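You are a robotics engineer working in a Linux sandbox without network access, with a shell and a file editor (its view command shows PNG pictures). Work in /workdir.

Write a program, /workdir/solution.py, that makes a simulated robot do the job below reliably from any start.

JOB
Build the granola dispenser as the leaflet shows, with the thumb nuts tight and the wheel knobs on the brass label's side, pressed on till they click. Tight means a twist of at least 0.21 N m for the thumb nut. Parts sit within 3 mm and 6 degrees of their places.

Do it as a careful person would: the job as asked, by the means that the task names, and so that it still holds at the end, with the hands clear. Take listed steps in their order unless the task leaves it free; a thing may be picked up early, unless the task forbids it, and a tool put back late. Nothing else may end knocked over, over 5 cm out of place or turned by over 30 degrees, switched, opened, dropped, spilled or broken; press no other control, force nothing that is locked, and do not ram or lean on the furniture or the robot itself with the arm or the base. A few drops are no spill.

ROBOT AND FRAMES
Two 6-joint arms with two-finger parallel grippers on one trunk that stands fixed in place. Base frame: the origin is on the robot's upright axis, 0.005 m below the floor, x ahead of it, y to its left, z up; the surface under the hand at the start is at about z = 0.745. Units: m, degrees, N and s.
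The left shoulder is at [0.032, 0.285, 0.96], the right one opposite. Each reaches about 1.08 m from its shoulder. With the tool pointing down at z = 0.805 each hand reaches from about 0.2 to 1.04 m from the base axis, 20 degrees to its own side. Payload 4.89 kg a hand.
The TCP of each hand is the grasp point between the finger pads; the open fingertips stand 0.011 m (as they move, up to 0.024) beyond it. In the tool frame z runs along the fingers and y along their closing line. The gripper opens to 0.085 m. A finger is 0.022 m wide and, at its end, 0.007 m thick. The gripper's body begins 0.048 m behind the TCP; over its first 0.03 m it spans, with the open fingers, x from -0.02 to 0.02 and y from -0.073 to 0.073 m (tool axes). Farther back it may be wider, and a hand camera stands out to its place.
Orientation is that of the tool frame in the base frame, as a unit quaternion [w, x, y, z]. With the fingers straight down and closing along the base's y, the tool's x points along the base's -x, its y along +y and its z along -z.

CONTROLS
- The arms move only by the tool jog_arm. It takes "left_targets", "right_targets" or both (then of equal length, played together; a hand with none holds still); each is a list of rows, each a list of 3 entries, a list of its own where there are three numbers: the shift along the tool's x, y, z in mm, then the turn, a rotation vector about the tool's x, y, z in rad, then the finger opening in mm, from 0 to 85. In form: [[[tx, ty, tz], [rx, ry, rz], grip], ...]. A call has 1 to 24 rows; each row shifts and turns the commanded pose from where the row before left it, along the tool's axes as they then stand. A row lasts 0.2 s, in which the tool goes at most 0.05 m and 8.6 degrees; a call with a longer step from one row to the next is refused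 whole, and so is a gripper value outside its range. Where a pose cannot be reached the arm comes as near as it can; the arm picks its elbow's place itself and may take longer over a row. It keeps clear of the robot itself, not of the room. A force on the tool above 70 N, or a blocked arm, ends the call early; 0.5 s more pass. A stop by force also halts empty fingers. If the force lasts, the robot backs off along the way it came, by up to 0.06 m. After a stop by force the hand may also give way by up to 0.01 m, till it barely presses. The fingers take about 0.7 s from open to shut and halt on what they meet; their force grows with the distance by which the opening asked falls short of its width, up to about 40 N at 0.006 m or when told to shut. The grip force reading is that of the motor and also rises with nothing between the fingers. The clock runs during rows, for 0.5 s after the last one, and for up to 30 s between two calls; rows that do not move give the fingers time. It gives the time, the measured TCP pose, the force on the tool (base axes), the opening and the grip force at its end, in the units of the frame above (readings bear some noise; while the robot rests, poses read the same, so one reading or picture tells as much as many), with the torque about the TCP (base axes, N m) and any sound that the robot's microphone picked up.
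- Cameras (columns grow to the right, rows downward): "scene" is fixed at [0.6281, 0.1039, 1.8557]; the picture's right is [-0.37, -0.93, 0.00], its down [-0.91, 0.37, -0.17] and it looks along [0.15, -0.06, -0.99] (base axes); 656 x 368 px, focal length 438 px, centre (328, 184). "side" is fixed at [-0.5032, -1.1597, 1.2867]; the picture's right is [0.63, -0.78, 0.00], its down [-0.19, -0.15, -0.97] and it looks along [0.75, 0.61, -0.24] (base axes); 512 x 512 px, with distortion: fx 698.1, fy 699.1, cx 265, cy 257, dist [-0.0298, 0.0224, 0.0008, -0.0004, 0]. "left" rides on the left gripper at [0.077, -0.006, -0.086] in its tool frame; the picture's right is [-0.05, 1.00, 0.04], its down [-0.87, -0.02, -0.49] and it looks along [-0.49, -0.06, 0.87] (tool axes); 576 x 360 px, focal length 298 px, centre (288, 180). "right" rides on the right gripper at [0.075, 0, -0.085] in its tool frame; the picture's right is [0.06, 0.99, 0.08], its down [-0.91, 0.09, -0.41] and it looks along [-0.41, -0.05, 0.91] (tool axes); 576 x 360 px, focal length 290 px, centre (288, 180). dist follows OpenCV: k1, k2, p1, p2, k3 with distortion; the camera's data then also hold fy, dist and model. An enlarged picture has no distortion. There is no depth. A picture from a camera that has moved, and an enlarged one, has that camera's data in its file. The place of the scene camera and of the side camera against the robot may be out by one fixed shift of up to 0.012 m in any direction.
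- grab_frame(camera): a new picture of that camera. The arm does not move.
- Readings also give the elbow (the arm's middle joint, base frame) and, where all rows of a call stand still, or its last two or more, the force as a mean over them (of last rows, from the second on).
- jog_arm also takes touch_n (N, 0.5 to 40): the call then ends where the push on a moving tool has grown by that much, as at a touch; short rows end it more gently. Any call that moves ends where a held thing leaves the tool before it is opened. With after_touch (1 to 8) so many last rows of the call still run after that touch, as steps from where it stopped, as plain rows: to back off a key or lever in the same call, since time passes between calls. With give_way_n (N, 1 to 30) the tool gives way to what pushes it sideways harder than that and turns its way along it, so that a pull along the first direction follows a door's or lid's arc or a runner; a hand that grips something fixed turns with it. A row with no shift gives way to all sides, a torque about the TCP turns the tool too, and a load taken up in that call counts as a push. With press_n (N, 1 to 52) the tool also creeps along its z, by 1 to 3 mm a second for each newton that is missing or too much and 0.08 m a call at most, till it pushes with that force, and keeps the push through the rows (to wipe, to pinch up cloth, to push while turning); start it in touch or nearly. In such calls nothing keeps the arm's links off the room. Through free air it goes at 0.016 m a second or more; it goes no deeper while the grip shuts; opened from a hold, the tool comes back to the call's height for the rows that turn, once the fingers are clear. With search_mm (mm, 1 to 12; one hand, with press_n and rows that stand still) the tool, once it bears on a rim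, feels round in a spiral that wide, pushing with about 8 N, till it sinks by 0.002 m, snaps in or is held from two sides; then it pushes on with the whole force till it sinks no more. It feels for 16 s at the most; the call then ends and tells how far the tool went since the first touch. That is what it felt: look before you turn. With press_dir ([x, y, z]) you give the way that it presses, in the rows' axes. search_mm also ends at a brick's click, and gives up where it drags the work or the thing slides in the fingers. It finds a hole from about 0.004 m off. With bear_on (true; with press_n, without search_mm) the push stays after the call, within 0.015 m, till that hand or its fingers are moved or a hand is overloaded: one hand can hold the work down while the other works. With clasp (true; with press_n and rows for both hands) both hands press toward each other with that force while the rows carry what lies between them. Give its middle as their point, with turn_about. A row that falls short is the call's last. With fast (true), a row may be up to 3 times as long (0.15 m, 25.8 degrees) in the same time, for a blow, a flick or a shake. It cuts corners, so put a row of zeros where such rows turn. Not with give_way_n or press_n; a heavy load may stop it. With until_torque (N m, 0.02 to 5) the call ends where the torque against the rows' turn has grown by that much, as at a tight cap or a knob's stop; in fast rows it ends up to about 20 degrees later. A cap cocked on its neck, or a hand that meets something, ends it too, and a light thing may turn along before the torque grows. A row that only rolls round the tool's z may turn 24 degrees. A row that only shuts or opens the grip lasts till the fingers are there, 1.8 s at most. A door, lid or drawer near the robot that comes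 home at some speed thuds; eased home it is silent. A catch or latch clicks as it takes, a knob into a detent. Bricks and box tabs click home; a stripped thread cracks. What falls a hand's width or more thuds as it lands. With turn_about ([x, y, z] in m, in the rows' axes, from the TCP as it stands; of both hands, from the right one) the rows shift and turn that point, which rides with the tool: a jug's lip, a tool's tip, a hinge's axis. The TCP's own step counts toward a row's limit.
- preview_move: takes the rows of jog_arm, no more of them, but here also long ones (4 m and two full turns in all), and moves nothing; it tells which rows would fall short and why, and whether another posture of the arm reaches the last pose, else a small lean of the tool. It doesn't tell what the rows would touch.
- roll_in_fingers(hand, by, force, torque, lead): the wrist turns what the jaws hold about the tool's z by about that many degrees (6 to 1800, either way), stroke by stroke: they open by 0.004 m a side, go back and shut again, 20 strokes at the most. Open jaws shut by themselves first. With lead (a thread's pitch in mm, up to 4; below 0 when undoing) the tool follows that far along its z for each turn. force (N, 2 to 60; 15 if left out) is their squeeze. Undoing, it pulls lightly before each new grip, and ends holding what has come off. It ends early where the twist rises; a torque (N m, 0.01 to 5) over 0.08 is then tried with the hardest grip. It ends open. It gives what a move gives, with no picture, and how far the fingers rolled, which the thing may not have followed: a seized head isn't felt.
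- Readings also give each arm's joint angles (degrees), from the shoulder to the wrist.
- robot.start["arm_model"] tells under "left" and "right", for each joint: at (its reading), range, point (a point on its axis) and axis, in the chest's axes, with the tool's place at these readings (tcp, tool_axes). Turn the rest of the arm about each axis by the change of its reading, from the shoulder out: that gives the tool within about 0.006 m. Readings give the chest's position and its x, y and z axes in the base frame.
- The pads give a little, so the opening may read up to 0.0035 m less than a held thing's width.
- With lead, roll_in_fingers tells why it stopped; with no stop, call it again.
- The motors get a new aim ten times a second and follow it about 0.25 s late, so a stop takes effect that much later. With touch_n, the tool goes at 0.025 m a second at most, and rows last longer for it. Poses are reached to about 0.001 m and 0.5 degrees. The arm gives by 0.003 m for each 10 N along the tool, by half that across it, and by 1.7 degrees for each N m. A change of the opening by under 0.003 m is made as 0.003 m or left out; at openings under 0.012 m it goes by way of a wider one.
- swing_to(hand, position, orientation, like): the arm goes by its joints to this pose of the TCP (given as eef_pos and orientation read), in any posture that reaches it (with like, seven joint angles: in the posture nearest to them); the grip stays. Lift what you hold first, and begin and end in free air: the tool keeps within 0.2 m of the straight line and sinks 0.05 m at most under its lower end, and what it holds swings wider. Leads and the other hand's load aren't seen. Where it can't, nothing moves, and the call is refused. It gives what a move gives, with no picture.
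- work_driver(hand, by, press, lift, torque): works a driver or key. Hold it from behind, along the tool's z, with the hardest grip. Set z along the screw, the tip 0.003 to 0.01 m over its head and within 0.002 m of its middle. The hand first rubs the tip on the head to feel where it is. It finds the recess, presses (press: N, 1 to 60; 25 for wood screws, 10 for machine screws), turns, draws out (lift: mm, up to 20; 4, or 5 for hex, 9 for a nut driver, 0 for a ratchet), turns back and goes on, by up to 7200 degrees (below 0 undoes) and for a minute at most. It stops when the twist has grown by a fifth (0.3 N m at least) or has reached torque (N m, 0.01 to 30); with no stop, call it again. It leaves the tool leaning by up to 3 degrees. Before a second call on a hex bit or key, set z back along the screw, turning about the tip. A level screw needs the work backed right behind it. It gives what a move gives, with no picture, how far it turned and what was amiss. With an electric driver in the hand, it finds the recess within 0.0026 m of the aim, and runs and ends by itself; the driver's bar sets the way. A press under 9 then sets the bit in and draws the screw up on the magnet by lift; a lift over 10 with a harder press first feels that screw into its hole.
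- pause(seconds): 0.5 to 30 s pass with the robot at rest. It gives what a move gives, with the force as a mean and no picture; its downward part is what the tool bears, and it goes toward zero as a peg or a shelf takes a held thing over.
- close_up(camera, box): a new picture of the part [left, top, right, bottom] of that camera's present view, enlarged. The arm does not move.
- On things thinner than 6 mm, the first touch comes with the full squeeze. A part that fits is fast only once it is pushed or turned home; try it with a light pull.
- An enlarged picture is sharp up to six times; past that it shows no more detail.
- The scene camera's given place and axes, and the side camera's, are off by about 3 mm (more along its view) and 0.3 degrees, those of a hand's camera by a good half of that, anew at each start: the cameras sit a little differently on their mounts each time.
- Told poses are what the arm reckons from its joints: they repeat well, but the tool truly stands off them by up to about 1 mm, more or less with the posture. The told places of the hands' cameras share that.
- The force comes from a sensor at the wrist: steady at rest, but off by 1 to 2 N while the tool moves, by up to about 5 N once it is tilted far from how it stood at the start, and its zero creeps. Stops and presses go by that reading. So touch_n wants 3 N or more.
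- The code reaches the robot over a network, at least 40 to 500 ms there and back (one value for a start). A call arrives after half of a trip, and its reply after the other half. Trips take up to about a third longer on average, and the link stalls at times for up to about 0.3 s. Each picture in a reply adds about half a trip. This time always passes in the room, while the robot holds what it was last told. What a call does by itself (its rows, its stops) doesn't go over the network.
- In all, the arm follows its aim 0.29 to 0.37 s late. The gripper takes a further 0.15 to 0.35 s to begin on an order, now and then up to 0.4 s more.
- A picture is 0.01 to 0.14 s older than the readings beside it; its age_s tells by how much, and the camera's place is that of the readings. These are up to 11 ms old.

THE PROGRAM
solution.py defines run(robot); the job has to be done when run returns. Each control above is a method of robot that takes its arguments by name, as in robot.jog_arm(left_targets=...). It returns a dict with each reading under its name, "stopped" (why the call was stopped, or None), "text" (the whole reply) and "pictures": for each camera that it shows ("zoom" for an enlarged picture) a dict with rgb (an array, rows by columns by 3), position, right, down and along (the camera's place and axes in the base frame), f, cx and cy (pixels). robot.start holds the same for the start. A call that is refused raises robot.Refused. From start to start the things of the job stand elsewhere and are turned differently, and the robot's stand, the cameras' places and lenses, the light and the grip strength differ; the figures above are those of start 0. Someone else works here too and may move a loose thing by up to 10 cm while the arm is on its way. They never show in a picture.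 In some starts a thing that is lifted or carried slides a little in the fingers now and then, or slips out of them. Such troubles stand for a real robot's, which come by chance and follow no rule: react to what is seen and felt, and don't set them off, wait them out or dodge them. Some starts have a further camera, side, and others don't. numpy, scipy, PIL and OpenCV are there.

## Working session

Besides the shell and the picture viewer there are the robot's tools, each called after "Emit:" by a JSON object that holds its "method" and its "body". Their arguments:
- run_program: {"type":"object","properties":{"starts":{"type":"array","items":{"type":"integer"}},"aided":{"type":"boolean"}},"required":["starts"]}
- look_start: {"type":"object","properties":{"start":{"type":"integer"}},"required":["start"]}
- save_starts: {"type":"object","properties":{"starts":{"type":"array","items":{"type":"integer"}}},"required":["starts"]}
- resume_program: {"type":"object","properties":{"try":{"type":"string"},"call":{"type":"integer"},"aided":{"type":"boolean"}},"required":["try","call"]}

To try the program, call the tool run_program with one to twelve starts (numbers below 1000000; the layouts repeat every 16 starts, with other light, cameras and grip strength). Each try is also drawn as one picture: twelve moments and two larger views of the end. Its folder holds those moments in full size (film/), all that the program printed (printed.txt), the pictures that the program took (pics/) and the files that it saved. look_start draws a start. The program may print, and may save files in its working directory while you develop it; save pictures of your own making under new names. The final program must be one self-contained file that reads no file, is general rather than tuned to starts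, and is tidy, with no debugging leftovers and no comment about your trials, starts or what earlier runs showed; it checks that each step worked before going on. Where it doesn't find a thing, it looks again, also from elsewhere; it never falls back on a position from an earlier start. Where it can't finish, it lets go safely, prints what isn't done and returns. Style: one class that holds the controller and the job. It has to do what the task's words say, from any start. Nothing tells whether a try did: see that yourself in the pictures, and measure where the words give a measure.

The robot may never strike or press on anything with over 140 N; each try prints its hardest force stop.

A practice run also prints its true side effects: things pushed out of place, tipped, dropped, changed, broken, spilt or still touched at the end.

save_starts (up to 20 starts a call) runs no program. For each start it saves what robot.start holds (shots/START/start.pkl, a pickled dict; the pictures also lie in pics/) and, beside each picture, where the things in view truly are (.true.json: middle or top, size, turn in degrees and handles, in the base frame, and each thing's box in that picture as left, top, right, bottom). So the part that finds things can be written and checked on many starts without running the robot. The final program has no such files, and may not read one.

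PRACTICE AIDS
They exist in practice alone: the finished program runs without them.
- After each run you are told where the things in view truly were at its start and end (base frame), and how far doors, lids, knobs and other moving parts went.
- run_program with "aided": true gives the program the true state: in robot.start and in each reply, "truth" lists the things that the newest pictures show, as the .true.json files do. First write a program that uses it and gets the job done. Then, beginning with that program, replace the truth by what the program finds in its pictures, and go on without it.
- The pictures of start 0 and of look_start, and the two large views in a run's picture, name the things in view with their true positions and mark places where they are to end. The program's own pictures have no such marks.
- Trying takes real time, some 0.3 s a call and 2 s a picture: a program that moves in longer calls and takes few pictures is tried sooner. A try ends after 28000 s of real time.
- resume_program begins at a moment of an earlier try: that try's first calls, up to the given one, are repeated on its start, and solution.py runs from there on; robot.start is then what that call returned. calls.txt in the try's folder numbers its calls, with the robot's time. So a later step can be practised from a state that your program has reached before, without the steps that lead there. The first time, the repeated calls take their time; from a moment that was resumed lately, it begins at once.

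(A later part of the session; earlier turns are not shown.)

```bash
cd /workdir && cat src/20_fit.py src/25_survey.py
```

```text
    # -------------------------------------------------------------------------- fitting edges

    @staticmethod
    def pixels(view, local):
        """Columns and rows of points that are given in the camera's frame."""
        return view.f * local[..., :2] / np.maximum(local[..., 2:], 0.01) + view.centre

    @staticmethod
    def sample(image, pixels):
        flat = pixels.reshape(len(pixels), -1, 2).astype(np.float32)
        values = cv2.remap(image, flat, None, cv2.INTER_LINEAR, borderMode=cv2.BORDER_REPLICATE)
        return values.reshape(pixels.shape[:-1] + image.shape[2:])

    def sized(self, pose):
        """The pose of a drawing, with the size that the parts have at this start."""
        return pose @ np.diag([self.scale, self.scale, self.scale, 1.0])

    def outline(self, view, kind, drawing, screens=(), margin=0.0):
        """The edge points of a part (drawing: its sized pose) that a view shows, and their directions."""
        shape = DRAWINGS[kind]
        eye = view.pose[:3, 3]
        local_eye = carry(inv(drawing), eye)
        points, along = map(np.concatenate, zip(self.edges[kind], flanks(shape, local_eye, 1.5 * MM)))
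        world = carry(drawing, points)
        where = self.pixels(view, carry(inv(view.pose), world))
        shown = ((where > 3 - margin) & (where < view.size - 4 + margin)).all(1)
        shown &= np.abs((unit(points - local_eye) * along).sum(1)) < 0.97
        shown &= ~hides(shape, points, local_eye)
        for screen, pose in list(screens) + view.screens:
            shown &= ~hides(screen, carry(inv(pose), world), carry(inv(pose), eye))
        return points[shown], along[shown]

    def trace(self, view, to_camera, points, along, reach):
        """Looks to both sides of each edge point, by reach pixels, for an edge in the picture."""
        where = self.pixels(view, carry(to_camera, points))
        tangent = unit(self.pixels(view, carry(to_camera, points + MM * along)) - where)
        normal = tangent[:, ::-1] * [1, -1]
        steps = np.arange(-np.ceil(reach) - 1.5, np.ceil(reach) + 1.6, 0.5)
        grid = (where[:, None, None] + normal[:, None, None] * steps[:, None, None]
                + tangent[:, None, None] * np.arange(-2, 3)[:, None])
        profile = self.sample(view.image, grid).mean(2)
        slope = np.linalg.norm(profile[:, 2:] - profile[:, :-2], axis=2)
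        before, here, after = slope[:, :-2], slope[:, 1:-1], slope[:, 2:]
        contrast = here / (profile[:, 2:-2].mean(2) + 40)
        peak = (here >= before) & (here > after) & (contrast > 0.02)
        offset = steps[2:-2] + 0.25 * (after - before) / np.maximum(2 * here - before - after, 1e-6)
        merit = peak * np.sqrt(contrast) * np.exp(-(steps[2:-2] / reach) ** 2)
        best = np.arange(len(points)), merit.argmax(1)
        weight = peak[best] * contrast[best] / (contrast[best] + 0.05)
        return where + normal * np.where(peak[best], offset[best], 0)[:, None], normal, weight

    def fit(self, views, kind, place, spread, screens=(), reaches=(3.0, 1.5, 0.8, 0.5)):
        """Finds the numbers x for which the drawing, at the sized pose place(x), lies on the views' edges.

        Each number is expected within its spread of zero; reaches are how far (mm) each round looks for edges.
        Gives the numbers and the share of edge points found, in the direction where that is least.
        """
        spread = np.array(spread, float)
        x, share = np.zeros(len(spread)), 0.0
        for reach in reaches:
            traced = []
            for view in views:
                to_camera = inv(view.pose) @ place(x * spread)
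                points, along = self.outline(view, kind, place(x * spread), screens)
                if len(points) > 8:
                    span = max(1.5, reach * MM * view.f / np.median(carry(to_camera, points)[:, 2]))
                    traced.append((view, points, *self.trace(view, to_camera, points, along, span), np.full(len(points), span)))
            if not traced:
                break
            normals, weight, span = (np.concatenate([row[i] for row in traced]) for i in (3, 4, 5))

            def misses(values):
                pose = place(values * spread)
                return np.concatenate([((self.pixels(view, carry(inv(view.pose) @ pose, points)) - found) * normal).sum(1)
                                       for view, points, found, normal, _, _ in traced])

            miss = misses(x)
            slopes = np.stack([(misses(x + 1e-3 * step) - miss) / 1e-3 for step in np.eye(len(x))], 1)
            for _ in range(6):
                trust = 0.25 * weight / (1 + (4 * miss / span) ** 2) ** 2
                step = np.linalg.solve(slopes.T @ (slopes * trust[:, None]) + np.eye(len(x)), -slopes.T @ (trust * miss) - x)
                x, miss = x + step, miss + slopes @ step
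            met = normals[(weight > 0) & (np.abs(miss) < np.maximum(1.0, 0.7 * span))]
            share = np.linalg.eigvals(np.linalg.solve(normals.T @ normals + np.eye(2), met.T @ met)).real.min()
        return x * spread, share

    # ------------------------------------------------------------------------ surveying the table

    def mosaic(self, camera):
        """A camera's whole view, put together from enlarged pictures where it shows the work area."""
        times = 2 if camera in HANDS else 4
        picture = self.call("grab_frame", camera=camera)["pictures"][camera]
        whole = self.view(camera, picture)
        (width, height), tile = whole.size, whole.size // times
        image = cv2.resize(np.asarray(picture["rgb"], np.float32), None, fx=times, fy=times)
        area = np.mgrid[0.45:1.2:0.02, -0.85:0.85:0.02, self.table:self.table:1j].reshape(3, -1).T
        wanted = (self.pixels(whole, carry(inv(whole.pose), area)) // tile).tolist()
        for column, row in itertools.product(range(times), repeat=2):
            if [column, row] in wanted:
                frame = [int(value) for value in (*tile * (column, row), *tile * (column + 1, row + 1))]
                zoom = self.call("close_up", camera=camera, box=frame)["pictures"]["zoom"]
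                image[row * height:(row + 1) * height, column * width:(column + 1) * width] = zoom["rgb"]
        return self.view(camera, dict(picture, rgb=image, **{key: picture[key] * times for key in ("f", "cx", "cy")}))

    @staticmethod
    def flatten(view, frame, size, step):
        """The view as it falls on a frame's x-y plane, with columns along x and rows along y; NaN where it ends."""
        lens = np.array([[view.f, 0, view.centre[0]], [0, view.f, view.centre[1]], [0, 0, 1]])
        plane = (inv(view.pose) @ frame)[:3, [0, 1, 3]] * [step, step, 1]
        return cv2.warpPerspective(view.image, lens @ plane, (round(size[0] / step), round(size[1] / step)),
                                   flags=cv2.WARP_INVERSE_MAP | cv2.INTER_LINEAR, borderValue=(np.nan,) * 3)

    def level_maps(self, view, height):
        """The edge maps of the work area for edges at some height over the table."""
        if height not in view.levels:
            flat = self.flatten(view, AREA @ shift(z=self.table + height), AREA_SIZE, CELL / 2)
            view.levels[height] = self.edge_maps(flat)[:, ::2, ::2].copy()
        return view.levels[height]

    def candidates(self, view, kind):
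        """The poses in the work area at which a part's upper edges suit a view best, and how well."""
        points, along = self.edges[kind]
        shown = ~hides(DRAWINGS[kind], points, 100 * UP) & (np.abs(along[:, 2]) < 0.9)
        shown &= ~inside(DRAWINGS[kind], points + 0.3 * MM * np.array([(1, 1, 3), (1, -1, 3), (-1, 1, 3), (-1, -1, 3)])[:, None]).any(0)
        chosen = np.flatnonzero(shown)[np.linspace(0, shown.sum() - 1, 90).astype(int)]
        points, along = carry(self.sized(self.at(z=RESTING[kind])), points[chosen]), along[chosen]
        levels, lengthwise = np.round(points[:, 2] / (5 * MM)) * 5 * MM, np.abs(along[:, 0]) > np.abs(along[:, 1])
        rows, columns = self.level_maps(view, levels[0]).shape[1:]
        best, turns = np.zeros((rows, columns), np.float32), np.zeros((rows, columns))
        step = np.degrees(3 * MM / np.abs(points[:, :2]).max())
        for angle in [0] if kind in ROUND else np.arange(0, 360 if kind == "wheel" else 180, step):
            offsets = np.round(carry(turn("z", angle), points)[:, :2] / CELL).astype(int)
            directions = np.round((heading(along.T) + angle) / 22.5).astype(int) % 8
            sums = np.zeros((2, rows + 200, columns + 200), np.float32)
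            for (x, y), level, direction, group in zip(100 - offsets, levels, directions, lengthwise):
                sums[int(group), y:y + rows, x:x + columns] += self.level_maps(view, level)[direction]
            score = np.minimum(sums[0] / int((~lengthwise).sum()), sums[1] / int(lengthwise.sum()))[100:-100, 100:-100]
            turns[score > best], best = angle, np.maximum(best, score)
        for _ in range(8):
            _, score, _, (column, row) = cv2.minMaxLoc(best)
            cv2.circle(best, (column, row), int(0.02 / CELL), 0, -1)
            yield score, AREA @ shift(column * CELL, row * CELL, self.table) @ turn("z", turns[row, column]) @ self.at(z=RESTING[kind])

    def coloured(self, view, kind, pose):
        """Whether the view shows a part's colour at a pose."""
        half, *ranges = COLOURS[kind]
        points = np.array([(a, b, 1) for a, b in itertools.product((-1, 0, 1), repeat=2) if a or b]) * half * MM
        red, green, blue = np.median(self.sample(view.image, self.pixels(view, carry(inv(view.pose) @ self.sized(pose), points))), 0)
        total = red + green + blue
        values = (red - blue) / (total + 30), (green - red) / (total + 30), total / 3
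        return all(low < value < high for value, (low, high) in zip(values, ranges))

    def spot(self, view, kind):
        """The likeliest pose in a view for a part that stands clear of the known things, and how likely it is."""
        found = [(None, 0.0)]
        for score, rough in self.candidates(view, kind):
            thing = SimpleNamespace(kind=kind, pose=rough)
            clear = self.fits(thing, rough, -2 * MM) and all(gap(one.pose, rough)[0] > 0.02 for one in self.standing())
            for flip in (0, 180)[:1 + (kind == "wheel")] if clear else ():
                pose, share = self.refine([view], kind, rough @ turn("z", flip), (3, 3, 2, 0.05, 0.05, 3),
                                          self.screens(thing), shift(*rough[:3, 3]), (4, 3, 2, 1.5))
                found.append((pose, score * share * self.coloured(view, kind, pose)))
                pose[2, 3] = rough[2, 3]
        return max(found, key=lambda one: one[1])

    def find(self, view, thing):
        """Looks for a lost thing in a view: on the dispenser if it was there, and else anywhere on the table."""
        if thing.kind == "leaflet":
            thing.pose, share = self.locate(view, "leaflet", shift(1.05, 0.25, self.table), 0.55, 35, height=3, coarse=6)
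            thing.lost = share < 0.25
            return
        if thing.side is not None and thing.pose is not None:
            reach, swing, coarse = (0.14, 45, 2.5) if thing.kind == "base" else (0.005, 3, 1.5)
            pose, share = self.locate(view, thing.kind, thing.pose, reach, swing, self.screens(thing), coarse=coarse)
            thing.lost = share < 0.6
            if thing.kind == "base" and not thing.lost:
                self.follow(pose @ inv(thing.pose))
        if thing.lost:
            pose, merit = self.spot(view, thing.kind)
            note('spot', thing.kind, round(merit, 2))
            if merit > SPOTTED and thing.kind == "base" and thing.pose is not None:
                self.follow(pose @ turn("z", 180 * (pose[:3, 0] @ thing.pose[:3, 0] < 0)) @ inv(thing.pose))
            elif merit > SPOTTED:
                thing.pose, thing.side = pose, 0 if thing.kind == "base" else None
            thing.lost = merit <= SPOTTED

    def overviews(self):
        """Views of the table: from the scene camera, and then from the hands' cameras at several places."""
        for hand in HANDS:
            self.park(hand)
        yield self.mosaic("scene")
        for (x, y, lean), hand in itertools.product(OVERVIEWS, HANDS):
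            pose = self.viewpoint(hand, np.array([x, y * SIDE[hand], self.table]), 0, lean, 0.5)
            self.park(self.other(hand))
            if self.free(hand, pose):
                self.travel(hand, pose)
                yield self.mosaic(hand)

    def find_lost(self):
        """Looks for all lost things, from as many places as that takes."""
        for view in self.overviews() if any(thing.lost for thing in self.things) else ():
            for thing in self.things:
                if thing.lost:
                    self.find(view, thing)
            if not any(thing.lost for thing in self.things):
                return
        for thing in self.things:
            if thing.lost:
                raise RuntimeError(f"a {thing.kind} is nowhere to be seen")

    def survey(self):
        """Finds all things, their size and the table's height."""
        for hand in HANDS:
            calibrated = self.calibrate(hand)
            self.park(hand)
            if not calibrated:
                self.calibrate(hand)
        view, merits = self.mosaic("scene"), {}
        self.things = []
        for self.scale in (0.935, 0.957, 0.98, 1.0):
            merits[self.scale] = self.spot(view, "bridge")[1]
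        self.scale = max(merits, key=merits.get)
        self.things = [SimpleNamespace(kind=kind, pose=None, side=None, lost=True, in_hand=None, hold=None)
                       for kind in ("leaflet", *COLOURS) for _ in range(1 if kind in ("leaflet", "base", "bridge") else 2)]
        for thing in self.things:
            self.find(view, thing)
        self.find_lost()
        bridge = self.loose("bridge")[0]
        self.measure(HANDS[int(bridge.pose[1, 3] < 0)], bridge)
        seen, share = self.locate(view, "bridge", bridge.pose, 0.025, 2, height=10, coarse=2)
        if share > 0.6:
            self.lens_error["scene"] = inv(view.told) @ shift(*(bridge.pose - seen)[:3, 3]) @ view.pose
        note('scene error', pp(self.lens_error["scene"]), self.scale, self.table)
        for thing in self.things:
            thing.pose, thing.lost = (thing.pose, False) if thing is bridge else (None, True)
        self.find_lost()
        outlines = [carry(self.sized(thing.pose), self.corners[thing.kind]) for thing in self.things if thing.kind != "leaflet"]
        self.bounds = ConvexHull(np.concatenate(outlines)[:, :2]).equations
        return True

    def label_contrast(self, face):
        """How much brighter the middle of one of the base's long sides is than the rest; None if it can't be seen."""
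        base = self.part("base")
        strip = np.array([(x, -70.2, z) for x in range(-70, 71, 2) for z in (5, 7, 9)]) * MM
        points = carry(self.sized(base.pose @ face), strip)
        for lean, aside, hand in itertools.product((45, 35, 25), (0, 25, -25, 50, -50), sorted(HANDS, key=self.parked)):
            pose = self.viewpoint(hand, points.mean(0), heading((base.pose @ face)[:3, 1]) + aside, lean, 0.28)
            eye = (pose @ self.mount[hand])[:3, 3]
            hidden = any(hides(shape, carry(inv(at), points), carry(inv(at), eye)).any() for shape, at in self.screens(base))
            if not hidden and self.free(hand, pose, 0.03, alone=True):
                self.park(self.other(hand))
                self.travel(hand, pose)
                self.confirm(hand, base, 0.012, 3)
                points = carry(self.sized(base.pose @ face), strip)
                view = self.snap(hand, points)
                red = self.sample(view.image, self.pixels(view, carry(inv(view.pose), points)))[:, 0]
                along = np.abs(strip[:, 0]) / MM
                return np.median(red[along < 38]) / np.median(red[along > 44])
        return None

    def read_label(self):
        """Turns the base's frame so that the brass label lies on its -y side."""
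        base = self.part("base")
        near, far = sorted((np.eye(4), turn("z", 180)), key=lambda face: -(base.pose @ face)[0, 1])
        here = self.label_contrast(near)
        there = self.label_contrast(far) if here is None or here < 1.5 else 1.0
        note('label', here, there)
        if here is None and there is None:
            raise RuntimeError("the brass label can't be seen")
        base.pose = base.pose @ (near if (here or 1.3) > (there or 1.3) else far)
        return True
```

```bash
cd /workdir && cat src/30_plan.py
```

```text
    # ------------------------------------------------------------------------------- planning

    def holds(self, grips):
        """The ways to hold a part, each with the tool's pose in the part's frame."""
        tilts = sorted({sign * tilt for tilt in TILTS for sign in (-1, 1)}, key=abs)
        for (spin, width, middle, lowest, cost), flip, tilt in itertools.product(grips, (0, 180), tilts):
            if flip and not any(middle[:2]):
                continue
            width, middle, lowest = (np.multiply(value, self.scale * MM) for value in (width, middle, lowest))
            pose = turn("z", spin + flip) @ turn("y", tilt) @ DOWN
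            pad = carry(pose @ shift(z=fingertip(width)), PAD)
            pose[2, 3] = lowest - pad[:, 2].min()
            pose[:2, 3] = middle[:2] - pad[np.abs(pad[:, 2] + pose[2, 3] - middle[2]) < 2 * MM, :2].mean(0)
            yield SimpleNamespace(pose=pose, width=width, tilt=tilt, cost=cost, middle=middle)

    @staticmethod
    def twists(kind, seated):
        """The turns that leave a part as good as it was."""
        if kind == "wheel":
            return [turn("y", angle) for angle in (range(-60, 61, 10) if seated else [0])]
        return [turn("z", angle) for angle in range(0, 360, 15 if kind in ROUND else 180)]

    def effort(self, hand, pose, opening, things):
        """What it costs to come in to a pose along the tool's axis; infinite where it can't be done."""
        way = []
        for back in (0, 0.035, APPROACH):
            way.append(arm_joints(hand, pose @ shift(z=-back)))
            if way[-1] is None or abs(way[-1][5]) > 160:
                return np.inf
        least = 0.1
        for joints in way:
            least = min(least, self.room(hand, joints, opening, things, alone=True))
            if least < 1.0 * MM:
                return np.inf
        elbow = min(joints[2] for joints in way)
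        return (max(0, 6 - least / MM) * 0.6 + max(0, 30 - elbow) * 0.12 + abs(way[0][5]) / 300
                + (angle_between(pose[:3, 2], -UP) / 45) ** 2)

    def grasp(self, hand, hold, thing, pose, others, seated=False):
        """The best way for a hand to have a thing at a pose with a given hold, among other things."""
        best = SimpleNamespace(hand=hand, hold=hold, pose=pose, twist=None, cost=np.inf)
        if seated and (hold.cost >= 6 or thing.kind == "nut" and hold.tilt):
            return best
        for twist in self.twists(thing.kind, seated):
            things = others + [SimpleNamespace(kind=thing.kind, pose=pose @ twist)]
            cost = hold.cost / 2 + self.effort(hand, pose @ twist @ hold.pose, min(hold.width + SLACK, 0.085), things)
            if cost < best.cost:
                best.twist, best.cost = twist, cost
        best.cost += 0.4 * self.parked(hand)
        return best

    def grasps(self, thing, pose, others, seated=False):
        """One grasp for each hand and hold, always in the same order."""
        for hold, hand in itertools.product(self.holds(GRIPS[thing.kind]), HANDS):
            yield self.grasp(hand, hold, thing, pose, others, seated)

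    def reachable(self, thing, others):
        return any(grasp.cost < 6 for grasp in self.grasps(thing, thing.pose, others))

    @staticmethod
    def cheapest(grasps, count=3):
        return sorted((grasp for grasp in grasps if grasp.cost < np.inf), key=lambda grasp: grasp.cost)[:count]

    def inland(self, points):
        """How far points lie inside the stretch of the table that the parts were laid out on."""
        return -(points[..., :2] @ self.bounds[:, :2].T + self.bounds[:, 2]).max(-1)

    def spots(self, thing):
        """Free poses on the table to set a thing down at, chosen among the roomiest and nearest places."""
        points = np.mgrid[0.5:1:0.02, -0.7:0.7:0.02, self.table:self.table:1j].reshape(3, -1).T
        points = points[self.inland(points) > 0.035]
        room = np.min([distance_to(BODIES[one.kind], carry(inv(self.sized(one.pose)), points + height * UP))
                       for one in self.standing(thing) for height in (0.005, 0.07)], axis=0)
        merit = np.minimum(room, 0.11) - 0.1 * np.linalg.norm(points[:, :2] - [0.62, 0], axis=1)
        chosen = []
        for point in points[np.argsort(-merit)]:
            if len(chosen) < 8 and all(np.linalg.norm(point - other) > 0.08 for other in chosen):
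                chosen.append(point)
        poses = [shift(*point) @ turn("z", angle) @ self.at(z=RESTING[thing.kind]) for point in chosen
                 for angle in range(0, 1 if thing.kind in ROUND else 360 if thing.kind == "wheel" else 180, 20)]
        return [pose for pose in poses if self.fits(thing, pose)]

    def fits(self, thing, pose, margin=0.012):
        """Whether a thing could stand at a pose without touching others."""
        corners = carry(self.sized(pose), self.corners[thing.kind])
        return self.room_around(np.c_[corners, np.zeros(len(corners))], self.standing(thing)) > margin

    def detours(self, thing, ends=None):
        """Plans that move a thing to where it can be taken for one of the given grasps, or else from straight above."""
        others = self.standing(thing)
        takes = self.cheapest(self.grasps(thing, thing.pose, others))
        if ends is None:
            ends = [SimpleNamespace(hand=hand, hold=next(self.holds(GRIPS[thing.kind])), cost=0) for hand in HANDS]
        for spot in self.spots(thing) if takes and ends else ():
            onward = min(self.grasp(end.hand, end.hold, thing, spot, others).cost + 2 * end.cost for end in ends)
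            for take in takes if onward < np.inf else ():
                leave = self.grasp(take.hand, take.hold, thing, spot, others)
                yield SimpleNamespace(thing=thing, take=take, leave=leave, cost=take.cost + leave.cost + onward + 2)

    def clearings(self, things, seat=None):
        """Plans that move away another thing, which bars the way to one of the things or to their seat."""
        for other in (one for one in self.standing(*things) if one.side is None and one.kind in GRIPS):
            if any(self.reachable(thing, self.standing(thing, other)) for thing in things) and (
                    seat is None or self.cheapest(self.grasps(things[0], seat, self.standing(other), seated=True))):
                yield from (plan for plan in self.detours(other) if gap(plan.leave.pose, other.pose)[0] > 0.1)

    def plan(self, things, seat):
        """Chooses a thing and the grasps to take and to leave it.

        That is one of the given things, to its seat or to a better place on the table, or a thing that bars the way.
        """
        ends = list(self.grasps(things[0], seat, self.standing(), seated=True))
        plans = [SimpleNamespace(thing=thing, take=take, leave=leave, cost=take.cost + 2 * leave.cost) for thing in things
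                 for take, leave in zip(self.grasps(thing, thing.pose, self.standing(thing)), ends)]
        if min(plan.cost for plan in plans) > 7:
            plans += [plan for thing in things for plan in self.detours(thing, self.cheapest(ends))]
        if not self.cheapest(plans):
            plans = self.clearings(things, seat)
        for plan in self.cheapest(plans):
            note('plan cost', round(plan.cost, 2), plan.take.hand, 'tilt', plan.take.hold.tilt, 'w', round(plan.take.hold.width, 3), plan.thing.kind, 'direct', plan.leave.pose is seat)
            return plan
        raise RuntimeError(f"no arm can bring a {things[0].kind} to its place")

    def strain(self, pose):
        """How far out of easy reach the work on the nuts and knobs lies when the base stands at a pose."""
        points = carry(self.sized(pose), np.array([(POST, 0, 0), (-POST, 0, 0), (BAY, -185, 0), (-BAY, -185, 0)]) * MM)
        return max(0.0, cdist(points[:, :2], [SHOULDER[hand][:2] for hand in HANDS]).min(1).max() - EASY_REACH)

    def plan_draw(self):
        """The grasp on the bridge and the shortest slide that bring the dispenser within reach."""
        base, bridge = self.part("base"), self.part("bridge")
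        others = [thing for thing in self.standing() if thing.side is None]
        takes = self.cheapest(self.grasps(bridge, bridge.pose, self.standing(bridge)), 8)
        centre = shift(*base.pose[:3, 3])
        moves = [(np.linalg.norm(way) + abs(angle) / 500, shift(*way) @ centre @ turn("z", angle) @ inv(centre))
                 for way in self.grid(*np.eye(3)[:2], 0.3, 0.015) for angle in range(-90, 91, 10)]
        for _, move in sorted(moves, key=lambda one: one[0] + 6 * self.strain(one[1] @ base.pose)):
            sweep = (carry(self.sized(pose), self.corners["base"]) for pose in self.line(base.pose, move @ base.pose, 0.02)[::-1])
            if all(self.inland(corners).min() > -0.02 and self.room_around(np.pad(corners, ((0, 0), (0, 1))), others) > 0.01
                   for corners in sweep):
                for take in takes:
                    if self.effort(take.hand, move @ bridge.pose @ take.twist @ take.hold.pose, 0.075, others) < np.inf:
                        return take, move
        raise RuntimeError("the dispenser can't be brought within reach")
```

```bash
cd /workdir && cat src/40_job.py
```

```text
    # ------------------------------------------------------------------------------- handling

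    def part(self, kind, side=0):
        """The part of that kind that sits on one side (-1 or 1) of the dispenser, or None."""
        return next((thing for thing in self.things if thing.kind == kind and thing.side in (0, side)), None)

    def loose(self, kind):
        return [thing for thing in self.things if thing.kind == kind and thing.side is None]

    def follow(self, move):
        """Notes that the dispenser has moved, with all that is on it."""
        for thing in self.things:
            if thing.side is not None:
                thing.pose = move @ thing.pose

    def height(self, kind, mounted):
        return self.table + self.scale * MM * (SEATS[kind][1] if mounted and kind in SEATS else RESTING[kind])

    def seat(self, kind, side):
        """The pose that a part is to end in, from the present pose of the part that bears it."""
        bearer = self.part(SEATS[kind][0], side)
        pose = bearer.pose @ shift(z=self.height(kind, True) - self.height(bearer.kind, True))
        if pose[:3, 1] @ self.part("base").pose[:3, 1] < 0:
            pose = pose @ turn("z", 180)
        if kind == "knob":
            return pose @ AXLE @ self.at(z=31)
        return pose @ self.at({"dish": BAY, "chute": BAY, "nut": POST}.get(kind, 0) * side)

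    def screens(self, thing):
        """What may hide a thing from a camera: the things near it and those in the hands."""
        near = [(one.kind, one.pose) for one in self.standing(thing) if gap(one.pose, thing.pose)[0] < 0.3]
        near += [(one.kind, self.tool(hand) @ one.in_hand) for hand, one in self.held.items()
                 if one is not None and one is not thing]
        return [((BODIES if kind == "hopper" else DRAWINGS)[kind], self.sized(pose)) for kind, pose in near]

    def look_at(self, hand, thing, reach, swing):
        """Corrects a thing's pose by the hand's camera. Tells whether it is there."""
        view = self.snap(hand, self.around(thing.kind, thing.pose, reach + 0.004))
        expected = shift(z=self.height(thing.kind, thing.side is not None) - thing.pose[2, 3]) @ thing.pose
        pose, share = self.locate(view, thing.kind, expected, reach, swing, self.screens(thing))
        note('look', thing.kind, 'moved', pp(inv(thing.pose) @ pose))
        if share > SEEN:
            thing.pose = pose
        return share > SEEN

    def confirm(self, hand, thing, reach, swing):
        """Corrects a thing's pose, or gives it up as lost. A part that bears others tells where the dispenser is."""
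        before = thing.pose
        if not self.look_at(hand, thing, reach, swing):
            thing.lost = True
            self.part("base").lost = thing.side is not None
            raise RuntimeError(f"the {thing.kind} isn't where it was")
        if thing.side is not None and thing.kind in [seat[0] for seat in SEATS.values()]:
            seen = thing.pose
            self.follow(self.level(seen, 0) @ inv(self.level(before, 0)))
            thing.pose = seen

    def look_in_hand(self, hand):
        """Measures how the held part sits in the fingers."""
        thing = self.held[hand]
        view = self.snap(hand, self.around(thing.kind, self.tool(hand) @ thing.in_hand, 0.012))
        pose = view.tool @ thing.in_hand
        frame = view.tool @ shift(*carry(thing.in_hand, thing.hold.middle))
        pitch = 0 if thing.kind == "knob" else 12
        poses = [frame @ turn("y", angle) @ inv(frame) @ pose for angle in sorted(range(-pitch, pitch + 1, 2), key=abs)]
        rough, _ = self.search(view, thing.kind, poses, self.grid(frame[:3, 0], frame[:3, 2], 0.01))
        spread = (3, 0.4, 3, 0.7, 3 if pitch else 0.5, 0.7)
        kept = self.refine([view], thing.kind, pose, spread, frame=frame, reaches=(1.0, 0.8, 0.5))
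        slid = self.refine([view], thing.kind, rough, spread, frame=frame)
        pose, share = slid if slid[1] > kept[1] + 0.1 else kept
        note('in hand change', pp(inv(frame) @ pose @ inv(thing.in_hand) @ inv(view.tool) @ frame))
        if share < SEEN:
            raise RuntimeError(f"the {thing.kind} doesn't sit well in the fingers")
        thing.in_hand = inv(view.tool) @ pose

    def back_off(self, hand):
        self.slide(hand, self.aim[hand] @ shift(z=-APPROACH), 0.012, still=1)

    def pick(self, thing, grasp):
        """Shuts the fingers on a thing."""
        hand, hold = grasp.hand, grasp.hold
        thing.pose = thing.pose @ grasp.twist
        self.park(self.other(hand))
        self.opening[hand] = min(hold.width + SLACK, 0.085)
        self.travel(hand, thing.pose @ hold.pose @ shift(z=-APPROACH))
        self.confirm(hand, thing, 0.012, 8)
        goal = thing.pose @ hold.pose
        self.slide(hand, goal @ shift(z=-0.045))
        if not self.slide(hand, goal, 0.005, still=1, touch_n=5)["stopped"] and self.look_at(hand, thing, 0.004, 3):
            if gap(self.tool(hand), thing.pose @ hold.pose)[0] > 1.5 * MM:
                self.slide(hand, thing.pose @ hold.pose, 0.003, touch_n=5)
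            self.set_fingers(hand, 0)
            note('width', self.width(hand), hold.width)
            if -3.5 * MM < self.width(hand) - hold.width < 2.5 * MM and self.width(hand) > 0.7 * MM:
                thing.in_hand, thing.hold, self.held[hand] = inv(hold.pose), hold, thing
                return
            self.set_fingers(hand, hold.width + SLACK)
        thing.lost = True
        self.slide(hand, goal @ shift(z=-APPROACH), 0.012)
        raise RuntimeError(f"the fingers missed the {thing.kind}")

    def vantage(self, hand, near, thing):
        """A pose close to a given one from which the hand's camera sees much of a thing, past what the hand holds."""
        lens, load = self.lenses[hand], self.held[hand]
        mounted = [(BODIES[one.kind], self.sized(one.pose)) for one in self.standing(thing) if one.side is not None]
        best, best_merit = near, -1.0
        for way, bearing, up in [(0, 0, 0)] + list(itertools.product((0.04, 0.08, 0.12), range(0, 360, 45), (0, 0.04))):
            pose = shift(*turn("z", heading(near[:3, 1]) + bearing)[:2, 0] * way, up) @ near
            screens = mounted + [(finger_screen(self.width(hand)), pose)]
            if load is not None:
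                screens.append((BODIES[load.kind], pose @ self.sized(load.in_hand)))
            view = SimpleNamespace(pose=pose @ self.mount[hand], f=lens["f"], centre=np.array([lens["cx"], lens["cy"]]),
                                   size=np.array(lens["rgb"].shape[1::-1]), screens=screens)
            merit = len(self.outline(view, thing.kind, self.sized(thing.pose))[0]) * (1 - 2.5 * (way + up))
            if merit > best_merit and self.free(hand, pose, 0.012):
                best, best_merit = pose, merit
        return best

    def bring(self, grasp, side):
        """Brings the held part to the mouth of its seat. Gives the seat."""
        hand, thing = grasp.hand, self.held[grasp.hand]
        bearer, depth = self.part(SEATS[thing.kind][0], side), SEATS[thing.kind][2] * self.scale * MM

        def before_seat(way):
            return self.seat(thing.kind, side) @ shift(z=depth + way) @ grasp.twist @ inv(thing.in_hand)

        self.travel(hand, self.vantage(hand, before_seat(0.025), bearer))
        self.confirm(hand, bearer, 0.008, 3)
        self.look_in_hand(hand)
        self.travel(hand, before_seat(0.025))
        self.settle(hand, before_seat(0.004), carry(self.sized(thing.in_hand), self.corners[thing.kind]), 0.7 * MM)
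        return self.seat(thing.kind, side)

    def short(self, hand, seat):
        """How far the held part still is from being home."""
        return (inv(seat) @ self.tool(hand) @ self.held[hand].in_hand)[2, 3]

    def advance(self, hand, seat, way, **options):
        return self.slide(hand, shift(*-way * seat[:3, 2]) @ self.aim[hand], 0.0025 if way > 0 else 0.006, **options)

    def hook(self, hand, seat):
        """Starts a close fit by one corner: dips that corner, draws it snug, and levels the part about it."""
        kind = self.held[hand].kind
        length, width, outward = MOUTHS[kind]
        corner = seat @ self.at(length / 2, width / 2, SEATS[kind][2])
        rest = inv(corner @ shift(z=0.004)) @ self.aim[hand]
        stops = [corner @ nudge([aside * outward * MM, aside * outward * MM, height * MM, -dip / width, dip / length, 0]) @ rest
                 for aside, height, dip in ((1.6, 3, 4.5), (1.6, -2.8, 4.5), (-1.6, -2.8, 4.5), (-1.6, -3.5, 0), (0, -4, 0))]
        self.slide(hand, stops[0], still=1)
        self.jog(hand, [pose for a, b in zip(stops, stops[1:]) for pose in self.line(a, b, 0.002, 2) + [b]], touch_n=8)

    def insert(self, hand, seat):
        """Eases the held part into its seat, feeling round for the opening if it sticks. Tells whether it is home."""
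        home = min(SEATS[self.held[hand].kind][2] / 2, 2.5) * MM
        way = (-self.tool(hand)[:3, :3].T @ seat[:3, 2]).tolist()
        note('at mouth', pp(inv(seat) @ self.tool(hand) @ self.held[hand].in_hand))
        if self.held[hand].kind in MOUTHS:
            self.hook(hand, seat)
            note('after hook', pp(inv(seat) @ self.tool(hand) @ self.held[hand].in_hand))
        self.advance(hand, seat, self.short(hand, seat) + 0.005, touch_n=6)
        note('after descent', pp(inv(seat) @ self.tool(hand) @ self.held[hand].in_hand))
        if self.short(hand, seat) > home:
            self.jog(hand, [], still=5 + int(self.short(hand, seat) / 0.003), press_n=7, press_dir=way)
            note('after press', pp(inv(seat) @ self.tool(hand) @ self.held[hand].in_hand))
        if self.short(hand, seat) > home:
            self.jog(hand, [], still=3, press_n=8, press_dir=way, search_mm=3)
            note('after search', pp(inv(seat) @ self.tool(hand) @ self.held[hand].in_hand))
        return -4 * MM < self.short(hand, seat) < home

    def thread(self, hand, seat, entered):
        """Feels for the pin that the held part goes over, with light touches. Tells whether it has gone over it."""
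        before = self.aim[hand]
        for aside, bearing in [(0, 0)] + [(1.3, bearing) for bearing in (90, 270, 30, 210, 150, 330)]:
            self.settle(hand, shift(*(seat @ turn("z", bearing))[:3, 0] * aside * MM) @ before)
            touched = self.advance(hand, seat, self.short(hand, seat) + 0.006, touch_n=4)["stopped"]
            note('thread', aside, bearing, pp(inv(seat) @ self.tool(hand) @ self.held[hand].in_hand))
            if self.short(hand, seat) < entered:
                return bool(touched)
            self.advance(hand, seat, -0.004)
        return False

    def slip_on(self, hand, seat):
        """Pushes the held knob over its axle as far as it goes lightly."""
        done = self.thread(hand, seat, 3.5 * MM)
        self.advance(hand, seat, -0.001)
        return done

    def screw_on(self, hand, seat):
        """Starts the held nut on its stud and turns it till it is tight. Tells whether it is; one that jams is taken off."""
        if not self.thread(hand, seat, 10.5 * MM):
            return False
        rolled = 0
        while rolled < RUN_DOWN[1]:
            reply = self.roll(hand, 1800, lead=PITCH, torque=TORQUE)
            rolled += abs(reply["fingers rolled"])
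            note('rolled', self.short(hand, seat), int(rolled))
            if "torque asked" in reply["text"] and rolled > RUN_DOWN[0]:
                return True
            if reply["stopped"]:
                break
        for _ in range(4):
            if self.roll(hand, -1800, lead=-PITCH, torque=2 * TORQUE)["stopped"]:
                break
        self.set_fingers(hand, 0)
        return False

    def roll(self, hand, degrees, **options):
        reply = self.call("roll_in_fingers", hand=hand, by=degrees, **options)
        self.aim[hand], self.opening[hand] = self.tool(hand), self.width(hand)
        return reply

    def release(self, hand, pose):
        """Leaves the held part at the pose that it rests in."""
        thing, self.held[hand] = self.held[hand], None
        thing.pose = pose
        self.set_fingers(hand, thing.hold.width + SLACK)
        self.back_off(hand)

    def set_down(self, hand, pose):
        """Sets the held part on the table."""
        self.travel(hand, shift(z=0.025) @ pose @ inv(self.held[hand].in_hand))
        self.advance(hand, np.eye(4), 0.04, touch_n=4)
        self.release(hand, pose)

    def put_in(self, grasp, side):
        """Puts the held part into its seat, and sees that it stays there."""
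        hand, thing = grasp.hand, self.held[grasp.hand]
        for _ in range(3):
            seat = self.bring(grasp, side)
            if {"nut": self.screw_on, "knob": self.slip_on}.get(thing.kind, self.insert)(hand, seat):
                break
            self.advance(hand, seat, self.short(hand, seat) - SEATS[thing.kind][2] * MM - 0.025)
        else:
            raise RuntimeError(f"the {thing.kind} doesn't go in")
        thing.side = side
        self.release(hand, seat @ grasp.twist)
        if thing.kind != "knob":  # a knob is proved by its click
            self.confirm(hand, thing, 0.006, 3)
        note('result', pp(inv(seat) @ thing.pose))

    # -------------------------------------------------------------------------------- the job
    # Each step tells whether it is finished; it is begun anew till it is.

    def move_over(self, plan):
        self.pick(plan.thing, plan.take)
        self.set_down(plan.take.hand, plan.leave.pose @ plan.leave.twist)

    def fetch_from_behind(self, kind):
        """Fetches forward the parts that those of a kind would bar the way to, once they are in their places."""
        coming = [SimpleNamespace(kind=kind, pose=self.seat(kind, side)) for side in (-1, 1)]
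        fixed = [thing for thing in self.things if thing.side is not None or thing.kind == "leaflet"]
        for thing in self.standing(*fixed) * 2:
            others = self.standing(thing)
            if not self.reachable(thing, others + coming) and (self.reachable(thing, others) or not self.reachable(thing, fixed + coming)):
                for plan in self.cheapest(self.detours(thing), 1) or self.cheapest(self.clearings([thing]), 1):
                    note('plan cost', round(plan.cost, 2), plan.take.hand, 'tilt', plan.take.hold.tilt, 'w', 0, plan.thing.kind, 'direct', False)
                    self.move_over(plan)
        return True

    def add(self, kind, side):
        """Adds a part to the dispenser, or first makes a move on the table that helps toward that."""
        if self.part(kind, side) is None:
            seat = self.seat(kind, side)
            plan = self.plan(self.loose(kind), seat)
            if plan.leave.pose is seat:
                self.pick(plan.thing, plan.take)
                self.put_in(plan.leave, side)
            else:
                self.move_over(plan)
        return self.part(kind, side) is not None

    def draw_near(self):
        """Slides the dispenser by its bridge plate to where both nuts and both knobs can be reached."""
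        base, bridge = self.part("base"), self.part("bridge")
        if self.strain(base.pose) > 0.015:
            take, move = self.plan_draw()
            hand, goal = take.hand, move @ bridge.pose @ take.twist @ take.hold.pose
            note('draw', pp(inv(base.pose) @ move @ base.pose), self.strain(base.pose), self.strain(move @ base.pose), take.hold.tilt)
            self.pick(bridge, take)
            before, self.held[hand] = self.tool(hand), None
            self.jog(hand, self.line(self.aim[hand], shift(z=before[2, 3] - goal[2, 3]) @ goal, 0.005, 2), still=1, touch_n=25)
            self.follow(self.level(self.tool(hand) @ inv(before) @ base.pose, base.pose[2, 3]) @ inv(base.pose))
            self.set_fingers(hand, take.hold.width + SLACK)
            self.back_off(hand)
            self.confirm(hand, base, 0.008, 3)
        return True

    @staticmethod
    def level(pose, height):
        """A pose set upright, at a height."""
        return shift(*pose[:2, 3], height) @ turn("z", heading(pose[:3, 1]) - 90)

    def squeeze(self, side, grip):
        """Presses a knob toward its chute between the fingers of one hand."""
        middle, things = self.seat("wheel", side), self.standing(self.part("knob", side), self.part("wheel", side))
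        hand, hold = min(itertools.product(HANDS, self.holds([grip])),
                         key=lambda one: self.parked(one[0]) + self.effort(one[0], middle @ one[1].pose, 0.085, things))
        self.park(self.other(hand))
        self.opening[hand] = 0.085
        self.travel(hand, middle @ hold.pose @ shift(z=-APPROACH))
        self.confirm(hand, self.part("chute", side), 0.008, 3)
        goal = self.seat("wheel", side) @ hold.pose
        self.settle(hand, goal @ shift(z=-0.04))
        if not self.slide(hand, goal, 0.004, touch_n=4)["stopped"]:
            self.opening[hand] = 0.055
            self.jog(hand, [], still=5)
            note('squeeze', self.width(hand), hold.width, self.snaps)
            self.set_fingers(hand, 0.085)
        self.back_off(hand)

    def fit_knob(self, kind, side):
        """Adds a knob and squeezes it till it clicks: against its chute's back, or else against the axle's other end."""
        if self.part(kind, side) is None:
            self.snaps = 0
            if not self.add(kind, side):
                return False
        for grip in GRIPS["click"]:
            if not self.snaps:
                self.squeeze(side, grip)
        if not self.snaps:
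            self.part(kind, side).lost = True
            raise RuntimeError("the knob doesn't click")
        return True

    def empty_hands(self):
        """Puts what a hand still holds back where it was taken."""
        for hand, thing in self.held.items():
            if thing is not None:
                self.set_down(hand, thing.pose)

    def attempt(self, step, *arguments):
        """Does a step. After a mishap it empties the hands, looks for what is lost and begins anew."""
        for _ in range(7):
            try:
                self.empty_hands()
                self.find_lost()
                if step(*arguments):
                    return True
            except (RuntimeError, self.robot.Refused) as trouble:
                print(f"Trying again: {trouble}.")
        return False

    def clear_off(self):
        """Lets go of everything and takes both arms away from the work."""
        for step in (self.empty_hands, lambda: self.park("left"), lambda: self.park("right")):
            try:
                step()
            except (RuntimeError, self.robot.Refused) as trouble:
                print(f"Not clear of the work: {trouble}.")

    def steps(self):
        """The leaflet's steps in their order, each with its name, method and arguments. The farther side comes first."""
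        far = 1 if self.part("base").pose[0, 0] > 0 else -1

        def pair(kind, method=self.add):
            return [(f"first {kind}", method, kind, far), (f"second {kind}", method, kind, -far)]

        return [*pair("dish"), ("bridge", self.add, "bridge", 0), ("drawing the base near", self.draw_near), *pair("nut"),
                ("making ready for the chutes", self.fetch_from_behind, "chute"), *pair("chute"),
                *pair("wheel"), *pair("knob", self.fit_knob),
                ("making ready for the hoppers", self.fetch_from_behind, "hopper"), *pair("hopper"), *pair("lid")]

    def build(self):
        left = [("the whole job, as the parts or the label weren't found",)]
        if self.attempt(self.survey) and self.attempt(self.read_label):
            left = self.steps()
            while left and self.attempt(*left[0][1:]):
                del left[0]
        self.clear_off()
        print("Not done: " + ", ".join(step[0] for step in left) + "." if left else "The dispenser is built.")
```

```bash
cd /workdir && ls dev runs | head -120 && cat dev/mk.sh dev/full.py && cat dev/lg.sh dev/ctx.sh dev/ed.py
```

```text
dev:
c1.py
ctx.sh
dims.py
dims2.py
dz.py
ed.py
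fing.py
full.py
g.py
g1.py
g2.py
g3.py
g4.py
g5.py
g6.py
geo.py
harness.py
ins.py
j1.py
k2.py
kall.sh
kin.py
lg.sh
lib0.py
mk.sh
mont.py
off.py
ortho.py
p1.py
p2.py
p3.py
p4.py
r.py
reach.py
shares.py
sizes.py
t.py
tr.py
tri.py

runs:
002_start12
003_start12
005_start12
006_start12
007_start12
008_start12
009_start11
009_start9
011_start11
012_start11
013_start11
014_start15
014_start4
015_start4
016_start15
016_start4
017_start15
017_start4
018_start20
018_start31
019_start10
019_start31
020_start10
021_start0
021_start1
021_start10
021_start13
021_start19
021_start2
021_start30
021_start5
021_start6
021_start7
021_start8
021_start9
022_start0
022_start1
022_start12
022_start15
022_start2
022_start3
022_start4
022_start5
022_start6
022_start7
022_start8
022_start9
023_start8
024_start48
024_start49
024_start51
024_start54
024_start55
024_start57
024_start58
024_start59
024_start60
024_start61
024_start62
024_start63
#!/bin/bash
# usage: mk.sh script.py [checkpoint]
cd /workdir; cat src/*.py dev/harness.py > solution.py
if [ -n "$2" ]; then echo "STATE='$(cat $2)'" >> solution.py; else echo "STATE=None" >> solution.py; fi
cat $1 >> solution.py; python3 -m py_compile solution.py
class Full(Dev):
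    def attempt(self, step, *a):
        ok = super().attempt(step, *a)
        note('STEP', step.__name__, a, ok, self.state['time_s'], 'cpu', round(time.process_time()))
        self.checkpoint(f'{step.__name__} {a}')
        return ok
def run(robot):
    d = Full(robot, STATE)
    if STATE:
        d.survey = d.read_label = lambda: True
        d.survey.__name__ = 'skip'
    d.build()
#!/bin/bash
# usage: lg.sh run from to
awk -v a=${2:-0} -v b=${3:-99999} '/^[0-9]/{n=$1} n>=a&&n<=b' /workdir/runs/$1/log.txt | sed "s/'left_targets'/L/; s/'right_targets'/R/; s/ x \[.*//; s/jog_arm //; s/the force on the tool changed by as much as was asked/TOUCH/; s/; the commanded pose now lies on the row's line, as far along as the tool got/ (line)/; s/ (\(left\|right\) hand)//; s/{'camera': //; s/'//g" | cut -c1-${W:-260}
#!/bin/bash
# ctx.sh run pattern before after [max]
grep -v "close_up\|travel miss\|grab_frame\|checkpoint" /workdir/runs/$1/log.txt | grep -m${5:-9} -B$3 -A$4 "$2" | sed "s/'left_targets'/L/; s/'right_targets'/R/; s/ x \[.*//; s/jog_arm //; s/the force on the tool changed.*/TOUCH/; s/; the commanded pose.*//; s/ M\[[^]]*\]//; s/ (\(left\|right\) hand)//; s/'//g" | cut -c1-${W:-170}
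def sub(path, old, new, count=1):
    p='/workdir/'+path; s=open(p).read()
    assert old in s, ('missing', old[:60])
    assert count!=1 or s.count(old)==1, ('ambiguous', old[:60])
    open(p,'w').write(s.replace(old,new))
def between(path, a, b, new):
    p='/workdir/'+path; s=open(p).read()
    i=s.index(a); j=s.index(b,i+1) if b else len(s)
    open(p,'w').write(s[:i]+new+s[j:])
```

```bash
cd /workdir && cat dev/harness.py 2>/dev/null | head -150; ls runs/024_start58* | head -30
```

```text
# ---- development harness ----
import pickle, time, base64, zlib, os
np.set_printoptions(precision=2, suppress=True, linewidth=170)
KINDS = {'granola dispenser base':'base','bridge plate':'bridge','crumb dish':'dish','thumb nut':'nut','granola chute':'chute','portion wheel':'wheel','wheel knob':'knob','granola hopper':'hopper','hopper lid':'lid'}
STD = ('time_s','eef_pos','orientation','ft_force','moment','gripper_width','grasp_force','joint angles','elbow','chest ','mean force','joints allow')
class Proxy:
    def __init__(s, robot, n0=0):
        s.r = robot; s.start = robot.start; s.Refused = robot.Refused; s.n = n0; s.log = open('log.txt', 'w'); s.rec = []; s.truth = None
    def __getattr__(s, name):
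        def f(**kw):
            s.n += 1
            try: r = getattr(s.r, name)(**kw)
            except s.Refused as e:
                print(s.n, name, 'REFUSED', e, file=s.log, flush=True); raise
            if r.get('pictures') and r.get('truth'): s.truth = r['truth']
            hs = [h for h in HANDS if h + '_targets' in kw or kw.get('hand') == h]
            d = {k: (len(v) if k.endswith('targets') else (np.round(v, 2).tolist() if isinstance(v, (list, float)) else v)) for k, v in kw.items()}
            extra = ' | '.join(l for l in r['text'].split('\n') if not any(k in l for k in STD))
            print(s.n, name, d, r.get('time_s', ''), *[f"{h[0]} {r[h+'_eef_pos']} F{r[h+'_ft_force']} M{r[h+'_moment']} w{r[h+'_gripper_width']} g{r[h+'_grasp_force']}" for h in hs if h + '_eef_pos' in r], extra, file=s.log, flush=True)
            return r
        return f
def pp(T):
    return f"[{T[0,3]*1000:.1f} {T[1,3]*1000:.1f} {T[2,3]*1000:.1f} | " + ' '.join(f'{a:.2f}' for a in Rotation.from_matrix(T[:3,:3]).as_euler('xyz', degrees=True)) + ']'
import builtins, warnings
warnings.filterwarnings('ignore')
LOG = [None]
def print(*a, **k):
    builtins.print(*a, **k)
    if 'file' not in k and LOG[0]: builtins.print('   #', *a, file=LOG[0], flush=True)
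def note(*a):
    if LOG[0]: builtins.print('   #', *a, file=LOG[0], flush=True)
class Dev(DispenserBuilder):
    def __init__(self, robot, state=None):
        if state:
            self.__dict__.update(pickle.loads(zlib.decompress(base64.b64decode(state))))
            for l in self.lenses.values(): l['rgb'] = np.zeros(l['rgb'])
            self.robot = Proxy(robot, self.ncall)
            self.edges = {kind: creases(shape, 1.6 * MM) for kind, shape in DRAWINGS.items()}
            self.corners = {kind: creases(shape, 7 * MM)[0] for kind, shape in BODIES.items()}
            LOG[0] = self.robot.log
        else:
            p = Proxy(robot); LOG[0] = p.log
            super().__init__(p)
        self.nfit = 0
    def checkpoint(self, tag):
        d = {k: v for k, v in self.__dict__.items() if k not in ('robot', 'edges', 'corners')}
        d['state'] = {k: v for k, v in self.state.items() if k not in ('pictures', 'truth')}
        d['lenses'] = {c: dict(l, rgb=l['rgb'].shape) for c, l in self.lenses.items()}
        d['ncall'] = self.robot.n
        open(f'ck_{self.robot.n:04d}.txt', 'wb').write(base64.b64encode(zlib.compress(pickle.dumps(d))))
        note('checkpoint', self.robot.n, tag)
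    def snap(self, camera, points=None):
        v = super().snap(camera, points); v.n = self.robot.n; return v
    verbose = False
    def refine(self, views, kind, pose, spread, screens=(), *a, **k):
        out = super().refine(views, kind, pose, spread, screens, *a, **k)
        if self.verbose or kind == 'pads': self.show(views[0], kind, *out, screens)
        return out
    def locate(self, view, kind, pose, reach, swing, screens=(), **k):
        out = super().locate(view, kind, pose, reach, swing, screens, **k)
        if hasattr(view, 'n'):
            pickle.dump((view.n, kind, pose, reach, swing, [(next(i for i, s in enumerate([*DRAWINGS.values(), *BODIES.values()]) if s is sh), P) for sh, P in screens], k, view.pose, [P for _, P in view.screens], [self.width(h) for h in HANDS], out), open('looks.pkl', 'ab'))
            self.show(view, kind, out[0], out[1], screens)
        return out
    def look_in_hand(self, hand):
        self.verbose = True
        try: super().look_in_hand(hand)
        finally: self.verbose = False
    def show(self, v, kind, pose, share, screens):
        T = inv(v.pose) @ self.sized(pose); im = np.clip(v.image[:, :, ::-1], 0, 255).astype(np.uint8).copy()
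        p, a = self.outline(v, kind, v.pose @ T, screens)
        for u in self.pixels(v, carry(T, p))[::2]: cv2.circle(im, tuple((u * 16).astype(int).tolist()), 12, (255, 0, 255), -1, cv2.LINE_AA, 4)
        cv2.putText(im, f'{kind} {share:.2f}', (3, 28), 0, 0.5, (0, 255, 255), 1)
        self.nfit += 1
        cv2.imwrite(f'f_{v.n:04d}_{self.nfit:03d}_{kind}.jpg', im)
        note('fit', kind, [v.n], 'share %.2f' % share, pp(pose))
    def from_truth(self, truth):
        self.things = []
        base = [t for t in truth if 'base' in t['name']][0]
        self.table = base['foot_top_z'][0]; self.scale = base['size'][0] / 0.294
        for t in truth:
            k = KINDS[t['name']]
            P = shift(*t['centre'][:2], self.table) @ turn('z', t['yaw']) @ self.at(0, 8.8 if k == 'wheel' else 0, RESTING[k])
            self.things.append(SimpleNamespace(kind=k, pose=P, side=0 if k == 'base' else None, lost=False, in_hand=None))
    def find_true(self, thing):
        for h in HANDS: self.park(h)
        truth = self.call('grab_frame', camera='scene')['truth']
        t = min((t for t in truth if KINDS[t['name']] == thing.kind), key=lambda t: np.linalg.norm(t['centre'][:2] - thing.pose[:2, 3]))
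        print('  refound', t, 'was', pp(thing.pose))
        thing.pose = shift(*t['centre'][:2], self.table) @ turn('z', t['yaw']) @ self.at(0, 8.8 if thing.kind == 'wheel' else 0, RESTING[thing.kind]); thing.lost = False
calls.txt
ck_0040.txt
ck_0044.txt
ck_0062.txt
ck_0077.txt
ck_0094.txt
ck_0138.txt
ck_0160.txt
ck_0180.txt
ck_0201.txt
ck_0217.txt
ck_0236.txt
ck_0287.txt
ck_0903.txt
f_0001_001_pads.jpg
f_0003_002_pads.jpg
f_0021_003_bridge.jpg
f_0043_004_base.jpg
f_0046_005_dish.jpg
f_0049_006_dish.jpg
f_0052_007_base.jpg
f_0053_008_dish.jpg
f_0053_009_dish.jpg
f_0062_010_dish.jpg
f_0064_011_dish.jpg
f_0067_012_dish.jpg
f_0070_013_base.jpg
f_0071_014_dish.jpg
f_0071_015_dish.jpg
f_0077_016_dish.jpg
```

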